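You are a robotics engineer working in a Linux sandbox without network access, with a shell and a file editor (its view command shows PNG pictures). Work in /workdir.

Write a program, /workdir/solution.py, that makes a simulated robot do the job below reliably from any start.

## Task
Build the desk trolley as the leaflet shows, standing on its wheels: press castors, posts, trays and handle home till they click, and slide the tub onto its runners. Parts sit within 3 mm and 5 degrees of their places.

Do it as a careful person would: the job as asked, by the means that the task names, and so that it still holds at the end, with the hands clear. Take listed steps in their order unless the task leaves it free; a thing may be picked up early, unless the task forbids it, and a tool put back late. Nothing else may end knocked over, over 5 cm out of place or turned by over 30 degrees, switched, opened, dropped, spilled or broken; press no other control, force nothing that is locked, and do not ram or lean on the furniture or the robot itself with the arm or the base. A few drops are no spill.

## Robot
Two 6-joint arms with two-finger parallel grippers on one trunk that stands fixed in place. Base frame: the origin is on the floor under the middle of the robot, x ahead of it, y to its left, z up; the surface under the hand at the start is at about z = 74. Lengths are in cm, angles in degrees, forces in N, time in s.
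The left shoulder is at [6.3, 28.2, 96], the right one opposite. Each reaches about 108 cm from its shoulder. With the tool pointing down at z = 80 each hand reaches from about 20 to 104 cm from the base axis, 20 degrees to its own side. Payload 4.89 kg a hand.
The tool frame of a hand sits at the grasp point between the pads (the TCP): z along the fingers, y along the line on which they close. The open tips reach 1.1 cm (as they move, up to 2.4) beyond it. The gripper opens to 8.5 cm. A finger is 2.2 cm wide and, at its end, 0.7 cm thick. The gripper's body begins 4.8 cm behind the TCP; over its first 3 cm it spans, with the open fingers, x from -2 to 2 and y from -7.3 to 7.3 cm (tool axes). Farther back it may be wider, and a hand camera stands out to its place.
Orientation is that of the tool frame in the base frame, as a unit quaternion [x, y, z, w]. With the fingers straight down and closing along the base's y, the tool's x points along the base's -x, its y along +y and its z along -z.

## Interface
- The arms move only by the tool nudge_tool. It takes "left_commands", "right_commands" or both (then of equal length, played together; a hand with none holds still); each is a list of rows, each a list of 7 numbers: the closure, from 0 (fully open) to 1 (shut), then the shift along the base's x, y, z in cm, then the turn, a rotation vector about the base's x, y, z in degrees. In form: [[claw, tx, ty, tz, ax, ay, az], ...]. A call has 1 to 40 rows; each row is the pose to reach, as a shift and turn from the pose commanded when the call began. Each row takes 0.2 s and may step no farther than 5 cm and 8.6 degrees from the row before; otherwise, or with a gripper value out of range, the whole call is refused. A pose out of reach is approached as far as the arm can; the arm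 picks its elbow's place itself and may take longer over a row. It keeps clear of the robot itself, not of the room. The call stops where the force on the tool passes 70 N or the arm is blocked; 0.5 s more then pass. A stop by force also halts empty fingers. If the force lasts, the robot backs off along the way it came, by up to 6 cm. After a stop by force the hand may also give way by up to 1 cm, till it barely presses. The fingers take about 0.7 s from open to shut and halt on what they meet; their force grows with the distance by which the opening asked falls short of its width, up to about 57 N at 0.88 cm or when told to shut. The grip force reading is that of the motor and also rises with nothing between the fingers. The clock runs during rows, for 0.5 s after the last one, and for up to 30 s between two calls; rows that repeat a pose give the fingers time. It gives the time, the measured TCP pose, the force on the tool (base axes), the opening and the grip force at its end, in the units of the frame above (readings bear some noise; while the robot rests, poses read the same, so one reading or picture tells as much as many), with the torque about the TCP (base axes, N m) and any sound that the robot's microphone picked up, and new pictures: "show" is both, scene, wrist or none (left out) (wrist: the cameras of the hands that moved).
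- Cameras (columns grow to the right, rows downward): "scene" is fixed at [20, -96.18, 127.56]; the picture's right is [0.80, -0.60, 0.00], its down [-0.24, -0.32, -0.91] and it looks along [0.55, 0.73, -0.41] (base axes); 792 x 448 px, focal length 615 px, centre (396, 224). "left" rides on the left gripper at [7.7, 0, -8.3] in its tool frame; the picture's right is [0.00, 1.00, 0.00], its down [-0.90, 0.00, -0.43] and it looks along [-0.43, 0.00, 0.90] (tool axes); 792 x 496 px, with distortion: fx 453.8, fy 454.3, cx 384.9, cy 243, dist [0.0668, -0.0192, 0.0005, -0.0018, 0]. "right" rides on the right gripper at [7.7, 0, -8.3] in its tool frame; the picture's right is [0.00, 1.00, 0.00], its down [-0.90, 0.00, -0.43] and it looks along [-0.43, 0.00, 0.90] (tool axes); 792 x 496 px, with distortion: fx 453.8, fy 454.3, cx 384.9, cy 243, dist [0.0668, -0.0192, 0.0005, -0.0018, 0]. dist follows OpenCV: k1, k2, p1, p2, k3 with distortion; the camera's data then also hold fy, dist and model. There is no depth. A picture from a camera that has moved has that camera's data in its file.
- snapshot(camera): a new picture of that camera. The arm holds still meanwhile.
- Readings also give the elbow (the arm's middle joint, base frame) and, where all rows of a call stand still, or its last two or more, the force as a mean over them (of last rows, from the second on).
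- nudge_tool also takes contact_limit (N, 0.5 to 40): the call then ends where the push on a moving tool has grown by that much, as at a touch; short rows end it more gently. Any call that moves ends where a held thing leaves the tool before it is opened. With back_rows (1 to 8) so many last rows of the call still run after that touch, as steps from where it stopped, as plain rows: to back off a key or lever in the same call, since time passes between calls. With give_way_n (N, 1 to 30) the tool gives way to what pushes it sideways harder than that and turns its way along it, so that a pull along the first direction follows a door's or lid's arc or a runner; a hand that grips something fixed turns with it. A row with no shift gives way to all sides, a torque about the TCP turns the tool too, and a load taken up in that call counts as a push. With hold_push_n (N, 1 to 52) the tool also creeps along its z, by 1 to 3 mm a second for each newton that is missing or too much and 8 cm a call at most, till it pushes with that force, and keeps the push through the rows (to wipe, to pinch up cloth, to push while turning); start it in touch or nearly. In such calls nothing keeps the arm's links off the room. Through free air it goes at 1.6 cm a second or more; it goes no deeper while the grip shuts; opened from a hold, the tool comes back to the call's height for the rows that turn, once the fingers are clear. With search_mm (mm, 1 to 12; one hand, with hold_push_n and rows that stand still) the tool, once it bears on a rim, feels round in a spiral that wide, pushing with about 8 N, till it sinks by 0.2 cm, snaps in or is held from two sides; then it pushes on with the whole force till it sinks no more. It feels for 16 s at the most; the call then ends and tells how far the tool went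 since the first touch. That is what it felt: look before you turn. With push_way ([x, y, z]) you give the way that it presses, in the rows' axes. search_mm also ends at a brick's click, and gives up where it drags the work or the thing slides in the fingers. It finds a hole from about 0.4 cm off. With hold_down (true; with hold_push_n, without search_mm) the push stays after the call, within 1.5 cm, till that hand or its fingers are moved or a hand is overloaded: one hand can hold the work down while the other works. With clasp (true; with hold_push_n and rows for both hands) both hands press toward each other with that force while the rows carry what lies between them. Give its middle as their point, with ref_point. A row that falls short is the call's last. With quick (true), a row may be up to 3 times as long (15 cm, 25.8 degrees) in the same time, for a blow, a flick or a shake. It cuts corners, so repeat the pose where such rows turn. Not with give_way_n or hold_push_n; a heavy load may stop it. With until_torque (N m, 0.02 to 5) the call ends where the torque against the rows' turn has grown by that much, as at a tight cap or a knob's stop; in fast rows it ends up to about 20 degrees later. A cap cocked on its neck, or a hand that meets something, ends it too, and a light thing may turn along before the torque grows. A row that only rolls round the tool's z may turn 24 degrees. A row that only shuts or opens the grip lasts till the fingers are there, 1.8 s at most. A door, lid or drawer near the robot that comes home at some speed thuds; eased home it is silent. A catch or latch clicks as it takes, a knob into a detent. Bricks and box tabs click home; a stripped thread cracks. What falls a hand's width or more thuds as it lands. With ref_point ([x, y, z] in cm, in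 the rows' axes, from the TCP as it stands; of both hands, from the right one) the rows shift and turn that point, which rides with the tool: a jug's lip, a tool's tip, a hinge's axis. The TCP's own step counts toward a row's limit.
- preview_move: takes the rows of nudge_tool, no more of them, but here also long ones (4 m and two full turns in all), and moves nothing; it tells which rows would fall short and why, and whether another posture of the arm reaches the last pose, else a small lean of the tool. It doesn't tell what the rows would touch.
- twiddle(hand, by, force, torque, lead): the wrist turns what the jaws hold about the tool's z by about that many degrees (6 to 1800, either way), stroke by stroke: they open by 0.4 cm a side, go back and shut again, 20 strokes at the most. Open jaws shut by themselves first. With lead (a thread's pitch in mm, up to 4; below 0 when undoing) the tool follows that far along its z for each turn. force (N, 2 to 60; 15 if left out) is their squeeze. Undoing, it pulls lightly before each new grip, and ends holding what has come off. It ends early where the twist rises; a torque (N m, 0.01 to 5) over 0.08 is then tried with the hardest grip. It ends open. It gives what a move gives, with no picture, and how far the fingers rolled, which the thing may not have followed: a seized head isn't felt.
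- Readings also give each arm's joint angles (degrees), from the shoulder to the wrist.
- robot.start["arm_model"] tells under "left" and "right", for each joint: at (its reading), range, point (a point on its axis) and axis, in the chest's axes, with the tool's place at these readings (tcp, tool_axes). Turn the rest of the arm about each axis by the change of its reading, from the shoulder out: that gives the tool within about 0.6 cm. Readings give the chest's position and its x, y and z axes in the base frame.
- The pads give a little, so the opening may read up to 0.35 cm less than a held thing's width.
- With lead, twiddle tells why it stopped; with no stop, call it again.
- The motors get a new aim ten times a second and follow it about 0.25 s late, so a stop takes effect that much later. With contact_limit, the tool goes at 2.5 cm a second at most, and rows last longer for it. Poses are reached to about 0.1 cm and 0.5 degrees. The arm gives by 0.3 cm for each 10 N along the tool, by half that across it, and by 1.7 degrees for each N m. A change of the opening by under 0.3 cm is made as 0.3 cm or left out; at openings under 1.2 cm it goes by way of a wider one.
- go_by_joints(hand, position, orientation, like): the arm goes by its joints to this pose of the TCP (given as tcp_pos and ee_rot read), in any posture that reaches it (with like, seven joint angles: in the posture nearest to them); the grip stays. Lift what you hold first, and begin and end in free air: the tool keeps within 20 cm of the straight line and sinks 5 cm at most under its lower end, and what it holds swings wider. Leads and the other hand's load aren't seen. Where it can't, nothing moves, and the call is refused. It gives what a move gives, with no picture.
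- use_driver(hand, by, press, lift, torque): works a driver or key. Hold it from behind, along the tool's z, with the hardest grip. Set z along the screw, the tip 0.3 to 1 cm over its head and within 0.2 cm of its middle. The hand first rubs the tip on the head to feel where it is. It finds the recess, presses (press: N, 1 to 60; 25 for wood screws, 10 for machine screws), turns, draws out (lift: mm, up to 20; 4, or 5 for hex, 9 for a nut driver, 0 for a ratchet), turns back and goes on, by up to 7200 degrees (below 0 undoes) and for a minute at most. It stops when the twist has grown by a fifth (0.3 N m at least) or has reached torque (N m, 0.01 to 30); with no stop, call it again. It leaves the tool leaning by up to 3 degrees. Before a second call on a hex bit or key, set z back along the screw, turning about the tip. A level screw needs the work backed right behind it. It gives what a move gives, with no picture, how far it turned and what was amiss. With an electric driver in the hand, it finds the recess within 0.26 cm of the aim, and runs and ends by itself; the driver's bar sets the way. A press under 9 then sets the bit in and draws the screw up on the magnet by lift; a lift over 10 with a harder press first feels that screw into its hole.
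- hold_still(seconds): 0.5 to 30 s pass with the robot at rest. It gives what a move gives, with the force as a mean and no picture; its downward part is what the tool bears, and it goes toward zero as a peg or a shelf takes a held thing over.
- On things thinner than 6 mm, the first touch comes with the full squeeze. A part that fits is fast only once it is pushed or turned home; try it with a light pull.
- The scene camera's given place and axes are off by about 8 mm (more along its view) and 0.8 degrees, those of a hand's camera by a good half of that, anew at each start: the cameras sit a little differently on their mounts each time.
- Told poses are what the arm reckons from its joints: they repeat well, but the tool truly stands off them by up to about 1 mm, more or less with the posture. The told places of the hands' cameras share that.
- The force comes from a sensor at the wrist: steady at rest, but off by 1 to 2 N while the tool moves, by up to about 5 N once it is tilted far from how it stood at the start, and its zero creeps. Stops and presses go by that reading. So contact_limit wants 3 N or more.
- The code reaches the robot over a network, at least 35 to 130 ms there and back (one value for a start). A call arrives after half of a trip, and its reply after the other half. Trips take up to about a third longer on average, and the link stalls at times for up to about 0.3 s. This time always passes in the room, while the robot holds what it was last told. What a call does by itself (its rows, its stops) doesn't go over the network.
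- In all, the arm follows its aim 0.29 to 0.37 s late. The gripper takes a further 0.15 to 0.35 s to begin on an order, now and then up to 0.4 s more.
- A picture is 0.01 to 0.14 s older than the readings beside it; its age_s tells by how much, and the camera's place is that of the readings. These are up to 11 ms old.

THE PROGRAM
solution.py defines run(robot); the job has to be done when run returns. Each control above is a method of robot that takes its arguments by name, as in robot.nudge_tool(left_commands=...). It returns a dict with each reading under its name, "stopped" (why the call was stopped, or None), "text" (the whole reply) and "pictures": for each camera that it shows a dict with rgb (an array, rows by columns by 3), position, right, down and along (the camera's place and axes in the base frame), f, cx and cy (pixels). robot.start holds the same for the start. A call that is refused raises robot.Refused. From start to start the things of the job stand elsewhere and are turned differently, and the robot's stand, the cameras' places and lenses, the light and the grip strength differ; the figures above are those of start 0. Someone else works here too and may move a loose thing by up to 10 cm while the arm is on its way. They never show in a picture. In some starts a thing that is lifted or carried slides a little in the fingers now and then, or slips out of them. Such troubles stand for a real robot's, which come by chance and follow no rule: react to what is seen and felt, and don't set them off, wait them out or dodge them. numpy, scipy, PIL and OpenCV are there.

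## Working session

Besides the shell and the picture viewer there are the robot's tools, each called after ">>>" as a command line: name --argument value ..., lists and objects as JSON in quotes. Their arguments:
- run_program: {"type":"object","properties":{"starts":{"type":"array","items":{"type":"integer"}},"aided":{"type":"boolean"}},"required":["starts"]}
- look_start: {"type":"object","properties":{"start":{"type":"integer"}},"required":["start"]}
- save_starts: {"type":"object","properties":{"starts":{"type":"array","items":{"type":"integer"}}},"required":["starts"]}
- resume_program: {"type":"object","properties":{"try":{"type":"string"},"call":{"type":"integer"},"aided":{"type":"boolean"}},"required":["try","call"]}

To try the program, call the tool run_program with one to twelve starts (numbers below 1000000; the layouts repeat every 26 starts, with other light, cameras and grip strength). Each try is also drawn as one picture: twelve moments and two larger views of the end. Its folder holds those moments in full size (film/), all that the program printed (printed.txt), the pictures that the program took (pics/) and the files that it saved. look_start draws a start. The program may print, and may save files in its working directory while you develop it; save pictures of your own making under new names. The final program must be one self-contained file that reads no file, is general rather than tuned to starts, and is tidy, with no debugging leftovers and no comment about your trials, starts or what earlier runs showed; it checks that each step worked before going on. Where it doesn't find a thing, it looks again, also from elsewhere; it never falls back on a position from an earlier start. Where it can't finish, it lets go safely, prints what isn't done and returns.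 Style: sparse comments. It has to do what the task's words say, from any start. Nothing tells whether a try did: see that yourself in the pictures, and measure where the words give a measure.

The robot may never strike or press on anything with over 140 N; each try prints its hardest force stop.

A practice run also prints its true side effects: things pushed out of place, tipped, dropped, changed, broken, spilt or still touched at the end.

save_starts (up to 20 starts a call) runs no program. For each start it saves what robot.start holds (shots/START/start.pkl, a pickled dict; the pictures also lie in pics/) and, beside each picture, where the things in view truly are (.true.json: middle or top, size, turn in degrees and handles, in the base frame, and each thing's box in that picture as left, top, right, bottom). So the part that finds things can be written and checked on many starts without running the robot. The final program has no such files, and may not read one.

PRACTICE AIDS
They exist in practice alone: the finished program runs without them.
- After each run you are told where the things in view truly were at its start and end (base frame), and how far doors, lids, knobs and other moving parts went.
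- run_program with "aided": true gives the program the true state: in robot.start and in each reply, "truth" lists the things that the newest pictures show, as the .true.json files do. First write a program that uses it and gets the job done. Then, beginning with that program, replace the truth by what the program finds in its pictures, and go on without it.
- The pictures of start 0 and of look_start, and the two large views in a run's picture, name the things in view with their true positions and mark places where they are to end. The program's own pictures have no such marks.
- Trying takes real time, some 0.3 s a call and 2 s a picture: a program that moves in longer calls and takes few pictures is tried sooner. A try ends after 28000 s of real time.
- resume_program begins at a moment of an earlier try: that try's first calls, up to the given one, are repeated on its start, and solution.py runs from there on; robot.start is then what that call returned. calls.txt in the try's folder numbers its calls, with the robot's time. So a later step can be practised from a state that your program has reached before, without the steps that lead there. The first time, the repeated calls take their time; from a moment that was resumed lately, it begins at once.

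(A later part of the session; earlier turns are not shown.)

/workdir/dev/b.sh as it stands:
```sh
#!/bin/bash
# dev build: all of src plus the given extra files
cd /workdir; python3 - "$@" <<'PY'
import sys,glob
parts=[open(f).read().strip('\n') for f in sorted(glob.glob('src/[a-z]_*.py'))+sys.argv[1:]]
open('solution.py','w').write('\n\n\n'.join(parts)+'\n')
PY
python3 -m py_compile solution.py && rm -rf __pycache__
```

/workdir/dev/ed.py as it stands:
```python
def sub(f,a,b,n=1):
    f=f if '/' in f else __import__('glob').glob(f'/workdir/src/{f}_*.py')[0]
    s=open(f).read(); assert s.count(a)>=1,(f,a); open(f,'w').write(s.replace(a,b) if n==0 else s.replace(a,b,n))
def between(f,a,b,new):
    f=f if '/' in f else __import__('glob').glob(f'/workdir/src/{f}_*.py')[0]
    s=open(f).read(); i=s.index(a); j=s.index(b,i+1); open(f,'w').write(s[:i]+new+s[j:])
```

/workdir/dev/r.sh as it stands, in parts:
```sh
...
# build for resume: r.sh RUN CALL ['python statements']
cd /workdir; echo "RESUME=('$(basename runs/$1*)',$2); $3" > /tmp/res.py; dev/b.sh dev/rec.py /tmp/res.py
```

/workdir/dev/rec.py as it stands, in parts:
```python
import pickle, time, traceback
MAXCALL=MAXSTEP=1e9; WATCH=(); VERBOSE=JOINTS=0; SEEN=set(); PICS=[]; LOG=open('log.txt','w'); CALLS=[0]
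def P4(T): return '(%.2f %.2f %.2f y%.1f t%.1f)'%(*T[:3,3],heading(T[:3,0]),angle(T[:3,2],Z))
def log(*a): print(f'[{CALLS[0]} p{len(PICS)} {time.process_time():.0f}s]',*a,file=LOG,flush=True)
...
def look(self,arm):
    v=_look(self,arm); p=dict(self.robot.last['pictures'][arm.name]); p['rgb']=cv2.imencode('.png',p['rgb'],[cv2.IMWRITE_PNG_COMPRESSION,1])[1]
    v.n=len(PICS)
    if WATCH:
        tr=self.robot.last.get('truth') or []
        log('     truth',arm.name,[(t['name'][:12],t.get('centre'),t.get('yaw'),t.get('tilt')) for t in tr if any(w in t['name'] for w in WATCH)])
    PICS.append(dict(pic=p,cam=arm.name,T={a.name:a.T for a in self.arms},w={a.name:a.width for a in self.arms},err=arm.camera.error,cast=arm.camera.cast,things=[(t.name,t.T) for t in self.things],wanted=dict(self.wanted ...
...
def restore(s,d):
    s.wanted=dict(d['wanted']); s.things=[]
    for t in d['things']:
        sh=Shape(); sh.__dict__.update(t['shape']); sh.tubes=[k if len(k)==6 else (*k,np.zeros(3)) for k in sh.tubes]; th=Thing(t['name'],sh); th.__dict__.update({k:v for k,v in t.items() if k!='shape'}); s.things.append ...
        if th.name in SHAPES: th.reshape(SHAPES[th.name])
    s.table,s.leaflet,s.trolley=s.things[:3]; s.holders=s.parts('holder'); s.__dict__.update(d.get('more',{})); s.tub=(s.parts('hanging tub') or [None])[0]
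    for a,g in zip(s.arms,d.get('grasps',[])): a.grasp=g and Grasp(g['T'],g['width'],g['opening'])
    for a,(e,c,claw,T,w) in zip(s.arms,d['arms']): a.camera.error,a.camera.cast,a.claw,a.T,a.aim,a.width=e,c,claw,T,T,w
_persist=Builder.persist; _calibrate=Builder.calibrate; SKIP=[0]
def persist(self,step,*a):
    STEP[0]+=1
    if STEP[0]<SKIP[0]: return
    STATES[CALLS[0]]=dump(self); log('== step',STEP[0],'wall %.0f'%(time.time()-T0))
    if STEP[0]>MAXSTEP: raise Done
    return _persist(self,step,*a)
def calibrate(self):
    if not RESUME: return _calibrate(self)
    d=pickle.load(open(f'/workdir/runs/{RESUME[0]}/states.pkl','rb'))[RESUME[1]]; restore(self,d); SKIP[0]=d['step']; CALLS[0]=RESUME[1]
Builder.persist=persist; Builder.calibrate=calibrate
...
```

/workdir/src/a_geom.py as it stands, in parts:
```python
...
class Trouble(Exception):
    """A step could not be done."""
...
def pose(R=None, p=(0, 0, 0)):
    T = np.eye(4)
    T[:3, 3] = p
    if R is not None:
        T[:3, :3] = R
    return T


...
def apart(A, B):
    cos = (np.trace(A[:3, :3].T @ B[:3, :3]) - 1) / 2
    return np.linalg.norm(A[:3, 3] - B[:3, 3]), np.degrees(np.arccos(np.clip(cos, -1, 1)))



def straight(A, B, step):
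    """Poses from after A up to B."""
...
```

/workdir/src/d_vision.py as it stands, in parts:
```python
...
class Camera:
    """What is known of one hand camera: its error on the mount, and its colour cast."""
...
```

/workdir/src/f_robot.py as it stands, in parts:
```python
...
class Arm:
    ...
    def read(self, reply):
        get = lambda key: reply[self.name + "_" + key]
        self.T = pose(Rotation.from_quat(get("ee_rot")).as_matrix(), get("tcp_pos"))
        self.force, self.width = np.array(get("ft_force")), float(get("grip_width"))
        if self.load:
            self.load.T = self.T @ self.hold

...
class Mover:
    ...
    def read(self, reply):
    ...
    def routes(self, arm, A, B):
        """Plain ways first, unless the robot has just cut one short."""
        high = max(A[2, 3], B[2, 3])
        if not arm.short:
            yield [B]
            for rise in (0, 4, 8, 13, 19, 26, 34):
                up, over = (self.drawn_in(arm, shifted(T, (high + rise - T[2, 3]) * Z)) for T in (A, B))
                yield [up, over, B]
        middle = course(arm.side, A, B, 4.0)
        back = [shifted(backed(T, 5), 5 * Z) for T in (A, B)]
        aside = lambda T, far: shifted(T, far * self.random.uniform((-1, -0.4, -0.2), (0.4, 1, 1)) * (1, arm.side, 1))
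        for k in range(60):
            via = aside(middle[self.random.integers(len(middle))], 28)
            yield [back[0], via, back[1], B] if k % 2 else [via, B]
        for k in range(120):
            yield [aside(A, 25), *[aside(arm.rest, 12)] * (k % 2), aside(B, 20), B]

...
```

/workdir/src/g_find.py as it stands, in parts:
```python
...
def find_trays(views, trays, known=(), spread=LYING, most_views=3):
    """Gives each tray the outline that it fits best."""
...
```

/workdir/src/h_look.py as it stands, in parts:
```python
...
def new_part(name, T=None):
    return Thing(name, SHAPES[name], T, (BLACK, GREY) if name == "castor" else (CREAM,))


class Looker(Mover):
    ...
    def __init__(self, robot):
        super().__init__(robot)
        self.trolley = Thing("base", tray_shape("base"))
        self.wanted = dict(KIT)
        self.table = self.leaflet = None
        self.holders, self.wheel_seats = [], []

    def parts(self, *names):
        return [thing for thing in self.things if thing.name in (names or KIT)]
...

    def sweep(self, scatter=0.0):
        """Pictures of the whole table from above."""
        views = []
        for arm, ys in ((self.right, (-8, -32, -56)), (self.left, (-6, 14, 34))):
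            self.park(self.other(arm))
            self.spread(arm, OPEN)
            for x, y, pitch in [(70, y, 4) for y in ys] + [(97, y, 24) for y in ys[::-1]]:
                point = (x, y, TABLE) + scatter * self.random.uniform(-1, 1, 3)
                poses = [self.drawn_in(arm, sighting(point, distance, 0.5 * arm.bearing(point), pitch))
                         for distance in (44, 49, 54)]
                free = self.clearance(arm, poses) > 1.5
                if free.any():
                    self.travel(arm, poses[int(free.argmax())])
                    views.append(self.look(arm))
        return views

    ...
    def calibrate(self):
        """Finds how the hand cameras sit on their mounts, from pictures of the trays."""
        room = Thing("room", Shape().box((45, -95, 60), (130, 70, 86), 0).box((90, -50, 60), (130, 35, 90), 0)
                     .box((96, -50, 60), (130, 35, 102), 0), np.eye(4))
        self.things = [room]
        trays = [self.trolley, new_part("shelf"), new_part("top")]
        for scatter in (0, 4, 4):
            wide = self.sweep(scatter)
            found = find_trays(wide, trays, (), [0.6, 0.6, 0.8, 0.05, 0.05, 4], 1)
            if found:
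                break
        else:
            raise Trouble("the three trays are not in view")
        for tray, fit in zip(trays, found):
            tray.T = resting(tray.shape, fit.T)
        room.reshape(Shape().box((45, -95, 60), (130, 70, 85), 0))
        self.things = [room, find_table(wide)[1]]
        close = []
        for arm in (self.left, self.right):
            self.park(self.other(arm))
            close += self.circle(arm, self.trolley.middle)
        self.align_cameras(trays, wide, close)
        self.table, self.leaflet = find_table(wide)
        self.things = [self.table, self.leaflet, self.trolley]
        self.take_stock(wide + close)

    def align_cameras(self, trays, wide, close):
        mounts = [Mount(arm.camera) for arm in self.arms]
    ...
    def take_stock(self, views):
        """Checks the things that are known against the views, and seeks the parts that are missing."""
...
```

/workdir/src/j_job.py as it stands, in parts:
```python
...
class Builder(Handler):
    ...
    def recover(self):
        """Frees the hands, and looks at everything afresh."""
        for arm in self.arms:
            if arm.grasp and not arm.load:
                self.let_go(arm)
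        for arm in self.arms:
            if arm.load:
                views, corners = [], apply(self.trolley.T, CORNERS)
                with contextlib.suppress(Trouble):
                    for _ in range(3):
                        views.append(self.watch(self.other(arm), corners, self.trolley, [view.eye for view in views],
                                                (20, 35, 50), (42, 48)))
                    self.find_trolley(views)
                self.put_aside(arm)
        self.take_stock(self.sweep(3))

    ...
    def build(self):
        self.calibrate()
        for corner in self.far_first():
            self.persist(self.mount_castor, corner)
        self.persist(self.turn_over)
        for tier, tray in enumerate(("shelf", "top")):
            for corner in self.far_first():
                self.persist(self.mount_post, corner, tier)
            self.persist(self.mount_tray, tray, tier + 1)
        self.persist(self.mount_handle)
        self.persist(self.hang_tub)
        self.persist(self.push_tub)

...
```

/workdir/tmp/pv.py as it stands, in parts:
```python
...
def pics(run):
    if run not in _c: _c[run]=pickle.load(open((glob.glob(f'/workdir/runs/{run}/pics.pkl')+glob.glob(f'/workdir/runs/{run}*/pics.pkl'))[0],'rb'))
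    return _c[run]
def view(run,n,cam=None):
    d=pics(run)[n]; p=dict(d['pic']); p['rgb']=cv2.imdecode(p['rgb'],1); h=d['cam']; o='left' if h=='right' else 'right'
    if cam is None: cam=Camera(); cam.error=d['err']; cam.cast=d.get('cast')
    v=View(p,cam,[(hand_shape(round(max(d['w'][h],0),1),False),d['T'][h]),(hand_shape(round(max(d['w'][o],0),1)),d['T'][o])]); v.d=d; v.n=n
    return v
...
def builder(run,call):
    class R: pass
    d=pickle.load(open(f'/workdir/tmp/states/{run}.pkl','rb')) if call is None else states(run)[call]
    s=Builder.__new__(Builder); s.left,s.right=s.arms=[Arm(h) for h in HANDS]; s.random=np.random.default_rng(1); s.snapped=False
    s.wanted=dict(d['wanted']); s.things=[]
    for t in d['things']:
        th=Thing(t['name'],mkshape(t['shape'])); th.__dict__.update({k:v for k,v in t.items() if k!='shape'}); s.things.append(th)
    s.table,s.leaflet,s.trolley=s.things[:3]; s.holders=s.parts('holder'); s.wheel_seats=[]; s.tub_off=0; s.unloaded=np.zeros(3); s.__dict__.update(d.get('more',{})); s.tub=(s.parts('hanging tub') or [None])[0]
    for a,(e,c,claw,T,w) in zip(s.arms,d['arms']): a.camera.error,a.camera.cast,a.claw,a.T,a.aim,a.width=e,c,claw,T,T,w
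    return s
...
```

```bash
cd /workdir; python3 - <<'E'
s=open('dev/rec.py').read()
s=s.replace("p['rgb']=cv2.imencode('.png',p['rgb'],[cv2.IMWRITE_PNG_COMPRESSION,1])[1]","b=cv2.imencode('.png',p['rgb'],[cv2.IMWRITE_PNG_COMPRESSION,1])[1]; p['rgb']=(BIN.tell(),b.size); BIN.write(b.tobytes()); BIN.flush()")
s=s.replace("CALLS=[0]\n","CALLS=[0]; BIN=open('pics.bin','wb')\n",1)
open('dev/rec.py','w').write(s)
s=open('tmp/pv.py').read()
s=s.replace("p['rgb']=cv2.imdecode(p['rgb'],1);","p['rgb']=cv2.imdecode(np.fromfile(f'/workdir/runs/{run}/pics.bin',np.uint8,p['rgb'][1],offset=p['rgb'][0]) if isinstance(p['rgb'],tuple) else p['rgb'],1);")
open('tmp/pv.py','w').write(s)
E
df -h /workdir | tail -1; cd runs; sed -n 1,45p 057_start137/log.txt | cut -c1-260; echo; sed -n 21,30p 057_start142/log.txt | cut -c1-260; echo; sed -n 29,40p 057_start143/log.txt | cut -c1-260
```

```text
/dev/vda        252G  8.7G   73G  11% /
[55 p26 64s]    take_stock -> base(81.46 -6.53 76.55 y90.0 t179.9) shelf(99.15 21.74 74.01 y175.0 t0.0) top(88.92 -39.60 75.08 y-86.1 t0.0) tub(70.21 -48.21 73.98 y65.0 t0.0) handle(84.81 15.39 75.22 y-167.8 t102.2) castor(78.31 -23.55 74.80 y93.6 t48.5) casto
[55 p26 64s] == step 1 wall 367
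[55 p26 64s] mount_castor [-9.2  5.7  0. ]
[62 p29 73s]    inspect -> castor(66.38 -1.59 74.95 y-54.7 t51.6) pics [27, 26, 28] scores [0.65]
[68 p30 74s]    approach -> right castor(66.42 -1.63 74.86 y-54.3 t51.4) G(w2.7 o4.2 c-0.00) tool (67.83 -3.66 76.90 y125.2 t176.6) pics [29] scores [0.67]
[71 p30 74s] !! close the fingers missed the castor pics [29] scores [0.67]
[71 p30 74s] recover
[97 p42 109s]    take_stock -> base(81.44 -6.50 76.58 y90.0 t180.0) shelf(99.12 21.72 74.00 y175.0 t0.1) top(88.96 -39.61 75.07 y-86.1 t0.0) tub(70.23 -48.22 74.00 y65.0 t0.1) handle(84.81 15.38 75.23 y-167.8 t102.2) castor(78.18 -23.51 74.93 y96.9 t50.8) cast
[97 p42 109s] mount_castor [-9.2  5.7  0. ]
[103 p45 118s]    inspect -> castor(62.79 4.42 74.96 y-56.9 t52.3) pics [42, 43, 44] scores [0.59]
[110 p46 118s]    approach -> right castor(62.81 4.38 74.91 y-57.3 t52.3) G(w2.7 o4.2 c-0.00) tool (64.19 2.19 76.92 y121.8 t175.6) pics [45] scores [0.72]
[112 p46 118s]    close -> 2.68
[120 p48 120s]    measure -> castor(87.11 -15.74 81.10 y-44.0 t1.1) base(81.47 -6.57 76.55 y90.0 t179.8) hold [ 1.9  -0.04  3.05] swing -25.9 pics [46, 47] scores [0.69, 0.81]
[129 p48 120s]    insert -> [-0.02  0.06  0.19] [-0.3  0.   0.3] tool (87.44 -16.05 81.58 y133.4 t155.1)
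[133 p48 120s]    heard: snap
[133 p48 120s]    relax (87.55 -16.10 81.42 y133.6 t154.4) [ 0.8 -1.  21.7] True
[136 p48 120s] == step 2 wall 566
[136 p48 120s] mount_castor [-9.2 -5.7  0. ]
[143 p51 129s]    inspect -> castor(78.20 -23.53 74.95 y95.8 t51.5) pics [49, 48, 50] scores [0.68]
[149 p52 130s]    approach -> right castor(78.21 -23.51 74.89 y95.6 t51.5) G(w2.7 o4.2 c0.60) tool (77.95 -20.99 78.05 y-84.7 t176.8) pics [51] scores [0.75]
[151 p52 130s]    close -> 2.68
[160 p54 131s]    measure -> castor(75.70 -15.82 80.99 y-134.7 t1.0) base(81.48 -6.55 76.48 y89.6 t179.8) hold [ 1.82 -0.03  4.23] swing -26.7 pics [52, 53] scores [0.74, 0.8]
[169 p54 131s]    insert -> [-0.01 -0.01  0.19] [0.1 0.  0.4] tool (75.76 -15.60 82.56 y43.7 t154.9)
[173 p54 131s]    heard: snap
[173 p54 131s]    relax (75.84 -15.61 82.41 y44.0 t154.7) [-2.3 -2.5 26.1] True
[176 p54 132s] == step 3 wall 636
[176 p54 132s] mount_castor [9.2 5.7 0. ]
[184 p57 141s]    inspect -> castor(68.93 4.19 74.77 y99.2 t66.5) pics [54, 56, 55] scores [0.68]
[190 p58 142s]    approach -> right castor(68.99 4.14 74.78 y101.4 t66.3) G(w3.1 o4.6 c1.40) tool (71.44 4.90 78.03 y-166.3 t164.1) pics [57] scores [0.76]
[192 p58 142s]    close -> 3.35
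[193 p58 142s]    travel right (71.43 4.91 82.03 y-166.3 t164.0) -> (86.61 4.54 84.74 y134.5 t124.8) [  3. -99.] other (45.95 45.99 103.97 y170.1 t169.9)
[193 p58 142s] !! insert there is no free way for the arm pics [57] scores [0.76]
[193 p58 142s] recover
[199 p61 144s] put_aside right
[199 p61 144s] set_down right (66.33 0.19 74.79 y146.4 t66.3)
[201 p61 144s]    relax (67.57 2.41 78.03 y-121.2 t164.2) [-0.3  0.2  1.4] True
[231 p73 161s]    take_stock -> base(81.55 -6.48 76.58 y89.8 t179.9) shelf(99.14 21.74 73.99 y175.0 t0.1) top(88.95 -39.60 75.07 y-86.1 t0.0) tub(70.22 -48.22 74.03 y65.0 t0.1) handle(84.82 15.38 75.23 y-167.7 t102.3) castor(66.35 0.09 74.85 y146.3 t67.2) cast
[231 p73 161s] mount_castor [9.2 5.7 0. ]
[237 p76 167s]    inspect -> castor(66.16 0.18 74.81 y139.8 t68.9) pics [74, 75, 73] scores [0.69]
[244 p77 168s]    approach -> left castor(66.38 0.22 74.70 y144.2 t67.7) G(w3.1 o4.6 c1.20) tool (67.65 2.74 77.36 y-120.9 t155.1) pics [76] scores [0.81]
[246 p77 168s]    close -> 3.35
[254 p79 170s]    measure -> castor(87.26 2.79 81.09 y44.9 t1.3) base(81.53 -6.47 76.50 y89.4 t179.8) hold [ 1.68 -0.95  3.44]  pics [77, 78] scores [0.81, 0.78]
[258 p79 170s]    dip [ 0.02 -0.    0.66] [0.4 0.  0.4]
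[259 p79 170s]    insert -> [ 0.01 -0.02  0.22] [ 0.1 -0.1  1.9] tool (87.05 4.18 81.64 y133.1 t134.6)
[262 p79 170s]    heard: snap

[132 p38 79s] mount_castor [9.2 5.7 0. ]
[140 p41 88s]    inspect -> castor(68.90 -12.55 74.97 y-100.5 t51.3) pics [39, 38, 40] scores [0.61]
[146 p42 89s]    STOP row 7 (right hand): touch; the  [68.33, -15.7, 77.47] [0.0, 0.3, 0.7]
[147 p42 89s] !! approach the fingers didn't get to the castor pics [41] scores [0.7]
[147 p42 89s] recover
[173 p54 110s]    take_stock -> base(81.24 -6.46 76.68 y90.4 t179.9) shelf(89.99 19.07 74.01 y94.2 t0.1) top(97.66 -35.93 75.08 y76.8 t0.1) tub(74.45 -45.18 74.06 y54.3 t0.1) handle(70.73 10.07 75.94 y-89.2 t0.6) castor(68.93 -12.59 74.99 y-103.8 t51.7) castor
[173 p54 110s] mount_castor [9.2 5.7 0. ]
[183 p57 121s]    inspect -> castor(68.91 -12.45 75.02 y-98.6 t53.5) pics [54, 55, 56] scores [0.64]
[192 p58 122s]    approach -> right castor(68.93 -12.45 74.92 y-100.1 t53.1) G(w2.7 o4.2 c-0.00) tool (68.40 -15.47 76.73 y79.9 t151.1) pics [57] scores [0.72]
[194 p58 122s]    close -> 2.72

[177 p43 91s] == step 4 wall 605
[177 p43 91s] mount_castor [ 9.2 -5.7  0. ]
[184 p46 96s]    inspect -> castor(83.37 -32.49 74.98 y-125.9 t52.0) pics [43, 44, 45] scores [0.7]
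[191 p47 97s]    approach -> right castor(83.42 -32.47 74.91 y-125.4 t51.5) G(w2.7 o4.2 c0.60) tool (82.28 -34.21 77.99 y-125.0 t171.6) pics [46] scores [0.73]
[194 p47 97s] !! close the fingers missed the castor pics [46] scores [0.73]
[194 p47 97s] recover
[221 p59 116s]    take_stock -> base(86.45 -16.50 76.58 y90.3 t179.9) shelf(93.13 19.47 74.00 y92.9 t0.0) top(94.33 -55.40 75.11 y88.2 t0.0) tub(73.80 -53.43 74.02 y88.8 t0.1) handle(82.18 0.34 75.96 y-88.8 t0.3) castor(89.02 -32.53 74.86 y-174.4 t49.9) 3 8
[221 p59 116s] mount_castor [ 9.2 -5.7  0. ]
[231 p62 121s]    inspect -> castor(89.03 -32.53 75.01 y-175.4 t51.9) pics [59, 61, 60] scores [0.66]
[238 p63 121s]    approach -> right castor(89.09 -32.54 74.96 y-175.0 t51.4) G(w2.7 o4.2 c-0.00) tool (86.63 -32.75 77.05 y-174.9 t176.6) pics [62] scores [0.77]
[240 p63 121s]    close -> 2.7
[248 p65 123s]    measure -> castor(80.80 -7.47 81.05 y135.3 t0.4) base(86.58 -16.55 76.45 y90.4 t179.9) hold [ 0.09 -0.05  3.96] swing -15.3 pics [63, 64] scores [0.79, 0.71]
```

```bash
cd /workdir/runs; grep -n "== step 18" -A40 057_start130/log.txt | cut -c1-280; sed -n 196,222p 057_start154/log.txt | cut -c1-260
```

```text
227:[907 p162 207s] == step 18 wall 1910
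228-[907 p162 207s] push_tub
229-[911 p164 211s]    locate_tub -> (-0.04 -5.20 0.04 y-0.0 t0.1) base(78.50 -10.87 79.14 y-92.2 t0.3) pics [162, 163] scores [0.6, 0.68]
230-[922 p166 215s]    locate_tub -> (0.06 -0.07 0.02 y0.2 t0.0) base(78.64 -10.89 79.14 y-92.2 t0.2) pics [164, 165] scores [0.8, 0.72]
231-[926 p166 215s] end
[708 p114 184s]    close -> 0.68
[721 p117 188s]    measure -> tub(58.92 1.90 95.68 y88.7 t0.8) base(74.35 1.81 79.20 y-91.2 t0.1) hold [ 0.45 -5.61  5.26]  pics [114, 115, 116] scores [0.72, 0.72]
[724 p117 188s] steady left  
[730 p118 189s]    approach -> left base(74.28 1.65 79.16 y-91.1 t0.2) G(w0.6 o3.0 c0.29) tool (74.75 11.63 102.84 y179.1 t174.7) pics [117] scores [0.78]
[733 p119 189s]    close -> 0.65
[734 p120 189s]    steady -> base(74.34 1.75 79.21 y-91.2 t0.1) pics [119] scores [0.74]
[750 p120 189s] == step 18 wall 1600
[750 p120 189s] push_tub
[754 p122 193s]    locate_tub -> (-0.03 -5.15 -0.02 y0.1 t0.1) base(74.28 1.55 79.19 y-91.1 t0.4) pics [120, 121] scores [0.6, 0.7]
[763 p124 196s]    locate_tub -> (-0.11 0.32 0.07 y0.3 t0.1) base(74.37 1.53 79.15 y-90.8 t0.1) pics [122, 123] scores [0.78, 0.67]
[763 p124 196s] !! push_tub the tub can't be reached to push it pics [122, 123] scores [0.78, 0.67]
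[763 p124 196s] recover
[799 p136 202s]    take_stock -> base(74.31 1.56 79.19 y-91.1 t0.1) hanging tub(74.73 1.64 95.29 y-90.6 t0.2) 3 0
[799 p136 202s] push_tub
[803 p138 206s]    locate_tub -> (-0.10 0.06 0.03 y0.2 t0.1) base(74.29 1.57 79.10 y-90.9 t0.2) pics [136, 137] scores [0.84, 0.69]
[804 p138 206s] end
```

```bash
cd /workdir/runs; grep -n "hang_tub" -A14 057_start130/log.txt | cut -c1-250 | head -30; grep -o "true side effects.*\|Side effects.*" -r 057_start130/*.txt | head; ls 057_start130
```

```text
207:[790 p139 182s] hang_tub
208-[790 p139 183s]    inspect -> tub(68.19 -46.76 74.02 y89.5 t0.0) pics [138] scores [0.66]
209-[798 p140 185s]    approach -> right tub(68.29 -46.84 74.06 y89.5 t0.1) G(w0.6 o3.0 c0.32) tool (74.21 -46.43 78.95 y89.4 t169.9) pics [139] scores [0.73]
210-[800 p140 185s]    close -> 0.69
211-[805 p140 186s]    STOP row 13 (right hand): the held t [74.18, -46.44, 116.87] [0.4, 0.5, 0.1]
212-[805 p140 186s]    heard: thud
213-[805 p140 186s]    travel right (74.20 -46.46 82.91 y89.5 t170.0) -> (57.23 -10.77 100.42 y-91.0 t168.4) [-1.7  3. ] other (45.97 45.91 104.03 y170.5 t169.9)
214:[805 p140 186s] !! hang_tub the tub slipped out of the fingers pics [139] scores [0.73]
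215-[805 p140 186s] recover
216-[843 p152 193s]    take_stock -> base(78.67 -10.97 79.14 y-91.8 t0.1) tub(80.74 -46.19 73.98 y139.4 t0.0) 3 0
217:[843 p152 193s] hang_tub
218-[843 p152 194s]    inspect -> tub(80.74 -46.19 73.98 y139.4 t0.0) pics [142, 141, 144] scores [0.58]
219-[850 p153 196s]    approach -> right tub(80.83 -46.23 73.99 y139.3 t0.3) G(w0.6 o3.0 c0.32) tool (84.28 -41.44 78.76 y139.0 t169.7) pics [152] scores [0.75]
220-[852 p153 196s]    close -> 0.69
221-[865 p156 200s]    measure -> tub(63.23 -10.48 96.15 y-92.4 t0.9) base(78.64 -10.74 79.17 y-91.8 t0.2) hold [ 0.29 -5.56  4.59]  pics [153, 154, 155] scores [0.79, 0.7]
222-[876 p159 205s]    measure -> tub(64.52 -10.32 95.46 y-91.5 t0.6) base(78.66 -10.87 79.15 y-91.9 t0.2) hold [ 0.24 -5.57  4.64]  pics [156, 157, 158] scores [0.68, 0.74]
223-[879 p159 205s] steady left  
224-[887 p160 206s]    approach -> left base(78.70 -10.89 79.10 y-91.8 t0.2) G(w0.6 o3.0 c0.16) tool (78.60 -1.00 102.82 y178.5 t169.7) pics [159] scores [0.79]
225-[890 p161 206s]    close -> 0.64
226-[891 p162 207s]    steady -> base(78.66 -10.80 79.14 y-92.1 t0.2) pics [161] scores [0.7]
227-[907 p162 207s] == step 18 wall 1910
228-[907 p162 207s] push_tub
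229-[911 p164 211s]    locate_tub -> (-0.04 -5.20 0.04 y-0.0 t0.1) base(78.50 -10.87 79.14 y-92.2 t0.3) pics [162, 163] scores [0.6, 0.68]
230-[922 p166 215s]    locate_tub -> (0.06 -0.07 0.02 y0.2 t0.0) base(78.64 -10.89 79.14 y-92.2 t0.2) pics [164, 165] scores [0.8, 0.72]
231-[926 p166 215s] end
calls.txt
film
film.png
log.txt
pics
pics.pkl
printed.txt
solution.py
states.pkl
```

```bash
cd /workdir/runs; grep -H "the held t" */log.txt | cut -c1-150 | awk -F'/' '{print}' | head -40; grep -H "slipped" */log.txt | cut -c1-140 | head -40
```

```text
047_start8/log.txt:[183 p56 59s]    STOP row 3 (right hand): the held th [93.58, -21.56, 82.89] [1.0, 0.2, -0.6]
049_start106/log.txt:[625 p114 116s]    STOP row 5 (right hand): the held th [74.62, 2.02, 102.4] [0.5, -1.1, -1.8]
049_start118/log.txt:[293 p63 95s]    STOP row 3 (right hand): the held th [67.51, -16.08, 83.06] [-0.2, 1.0, -1.8]
057_start130/log.txt:[356 p65 116s]    STOP row 5 (right hand): the held th [64.11, 28.3, 96.37] [0.4, 0.7, -1.2]
057_start130/log.txt:[427 p81 131s]    STOP row 5 (left hand): the held thi [69.53, 33.21, 96.38] [0.1, 2.2, -1.1]
057_start130/log.txt:[805 p140 186s]    STOP row 13 (right hand): the held t [74.18, -46.44, 116.87] [0.4, 0.5, 0.1]
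057_start142/log.txt:[499 p92 157s]    STOP row 5 (right hand): the held th [70.76, 21.86, 99.33] [-0.3, 0.5, -1.5]
057_start146/log.txt:[244 p53 93s]    STOP row 4 (right hand): the held th [80.15, -11.04, 78.61] [0.9, 0.1, 2.2]
057_start147/log.txt:[263 p57 100s]    STOP row 3 (left hand): the held thi [67.94, -1.45, 83.88] [1.4, 0.5, -1.2]
057_start150/log.txt:[570 p90 128s]    STOP row 4 (right hand): the held th [90.38, -44.74, 82.54] [0.3, 0.3, -0.6]
049_start106/log.txt:[625 p114 116s] !! insert the post slipped out of the fingers pics [113] scores [0.84]
057_start130/log.txt:[356 p65 116s] !! insert the post slipped out of the fingers pics [64] scores [0.71]
057_start130/log.txt:[427 p81 131s] !! insert the post slipped out of the fingers pics [80] scores [0.85]
057_start130/log.txt:[805 p140 186s] !! hang_tub the tub slipped out of the fingers pics [139] scores [0.73]
057_start142/log.txt:[499 p92 157s] !! insert the post slipped out of the fingers pics [91] scores [0.77]
057_start150/log.txt:[570 p90 128s] !! fetch the top slipped out of the fingers pics [89] scores [0.74]
```

```bash
cd /workdir; PYTHONPATH=dev python3 - <<'E'
from ed import *
sub('f','''                yield [up, over, B]
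''','''                yield [up, over, B]
                if arm.load and apart(A, B)[1] > 45:
                    yield [up, pose(B[:3, :3], up[:3, 3]), over, B]
''')
sub('h','''        self.things = [room]
        trays = [self.trolley, new_part("shelf"), new_part("top")]
        for scatter in (0, 4, 4):
            wide = self.sweep(scatter)
            found = find_trays(wide, trays, (), [0.6, 0.6, 0.8, 0.05, 0.05, 4], 1)
            if found:
                break
        else:
            raise Trouble("the three trays are not in view")
''','''        self.things, self.holders = [room], []
        for arm in self.arms:
            arm.camera = Camera()
        trays = [self.trolley, new_part("shelf"), new_part("top")]
        wide = self.sweep()
        found = find_trays(wide, trays, (), [0.6, 0.6, 0.8, 0.05, 0.05, 4], 1)
        if not found:
            raise Trouble("the three trays are not in view")
''')
sub('h','''    def sweep(self, scatter=0.0):
        """Pictures of the whole table from above."""
        views = []
''','''    def sweep(self):
        """Pictures of the whole table from above; from a little elsewhere each further time."""
        views, scatter, self.scatter = [], self.scatter, 3.0
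''')
sub('h','''        self.holders, self.wheel_seats = [], []
''','''        self.holders, self.wheel_seats = [], []
        self.scatter = 0.0
''')
sub('j','''        self.take_stock(self.sweep(3))''','''        if self.table in self.things:
            self.take_stock(self.sweep())''')
sub('j','''        self.calibrate()
''','''        self.persist(self.calibrate)
''')
E
python3 - <<'E'
s=open('/workdir/dev/rec.py').read()
s=s.replace("""    STEP[0]+=1
""","""    if step==self.calibrate: return _persist(self,step)
    STEP[0]+=1
""")
s=s.replace("restore(self,d); SKIP","restore(self,d); self.scatter=3.0; SKIP")
open('/workdir/dev/rec.py','w').write(s)
E
cat tmp/d3.py | head -60
```

```text
from dry import *
import traceback
def go(n):
    b=dry(builder(n,None)); out=[]; t0=time.process_time()
    def pick(arm,thing,grasp,_p=b.pick): out.append(arm.name[0].upper()+('x' if thing.name=='castor' and not grasp.swings else '')); _p(arm,thing,grasp)
    b.pick=pick
    for nm,tag in (('make_room','+room'),('drag','+drag'),('put_aside','+put'),('hand_over','+pass'),('clear_away','+clr')):
        def w(*a,_f=getattr(b,nm),_t=tag,**k): out.append(_t+(':'+a[0].name[:3] if _t=='+clr' else '')); return _f(*a,**k)
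        setattr(b,nm,w)
    def travel(arm,goal,*a,_t=b.travel):
        A=arm.aim
        try: _t(arm,goal,*a)
        except Trouble: out.append(f'\n   travel {arm.name} {arm.load and arm.load.name} {P4(A)} -> {P4(goal)} {b.clearance(arm,[A,goal]).round(2)} q {joints(arm.side,[A,goal]).round(0).tolist()} other {P4(b.other(arm).T)}\n'); raise
    b.travel=travel
    def persist(step,*a):
        t=time.process_time(); out.append(' '+step.__name__.replace('mount_','')[:2])
        if os.environ.get('QUICK') and step.__name__=='mount_post': b.attach(b.parts('post')[0],flat(*a[0][:2],a[1]*TIER+RIM,0)); out.pop(); return
        try: step(*a)
        except Trouble as e:
            out.append(f'[!{e}]'); cv2.imwrite(f'/workdir/tmp/fail_{n}.png',__import__('plan').plan_img(b,label=n))
            for arm in b.arms: arm.grasp=arm.load=None
            raise
        if time.process_time()-t>6: out.append('(%.0fs)'%(time.process_time()-t))
        if step.__name__=='turn_over': out.append('<%.0f,%.0f,%.0f>'%(b.trolley.T[0,3]-b.table.edge,b.trolley.T[1,3],heading(b.trolley.T[:3,0])))
    b.persist=persist; b.calibrate=lambda: None
    try: b.build(); b.withdraw()
    except Trouble: pass
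    except Exception: out.append(traceback.format_exc()[-500:])
    print(n,''.join(out),b.robot.calls,'%.0fs'%(time.process_time()-t0),flush=True)
if __name__=='__main__':
    import multiprocessing as mp
    mp.Pool(2).map(go,sys.argv[1:] or sorted([f[:-4] for f in os.listdir('states')],key=int),1)
```

```bash
cd /workdir; PYTHONPATH=dev python3 - <<'E'
from ed import *
sub('h','''        self.scatter = 0.0
''','''        self.scatter, self.calibrated = 0.0, False
''')
sub('h','''        self.take_stock(wide + close)
''','''        self.take_stock(wide + close)
        self.calibrated = True
''')
sub('j','''        if self.table in self.things:''','''        if self.calibrated:''')
sub('a','''np.clip(cos, -1, 1)))



def straight''','''np.clip(cos, -1, 1)))


def straight''')
E
sed -i 's/self.scatter=3.0;/self.scatter=3.0; self.calibrated=True;/' dev/rec.py
sed -i "s/s.wheel_seats=\[\];/s.wheel_seats=[]; s.scatter=3.0; s.calibrated=True;/" tmp/pv.py
sed -i "s/        t=time.process_time(); out.append(' '+step/        if step.__name__=='<lambda>': return\n&/" tmp/d3.py
cd tmp; OMP_NUM_THREADS=1 QUICK=1 python3 d3.py 2 11 23 | cut -c1-200; cd ..; dev/b.sh dev/rec.py
```

```text
11  caR caR caR caR tu+clr:hanL+put+dragLL<19,-6,90> trL trR haL+pass haR pu 332 12s
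2  caR caR caR caRx+putR tu+dragLR<19,-23,90> trL trR haR haR pu 323 19s
23  caR caR caR caR tu+clr:hanR+put+dragLR<19,-21,90> trL trR haR+pass+pass(6s) haR pu 351 15s
```

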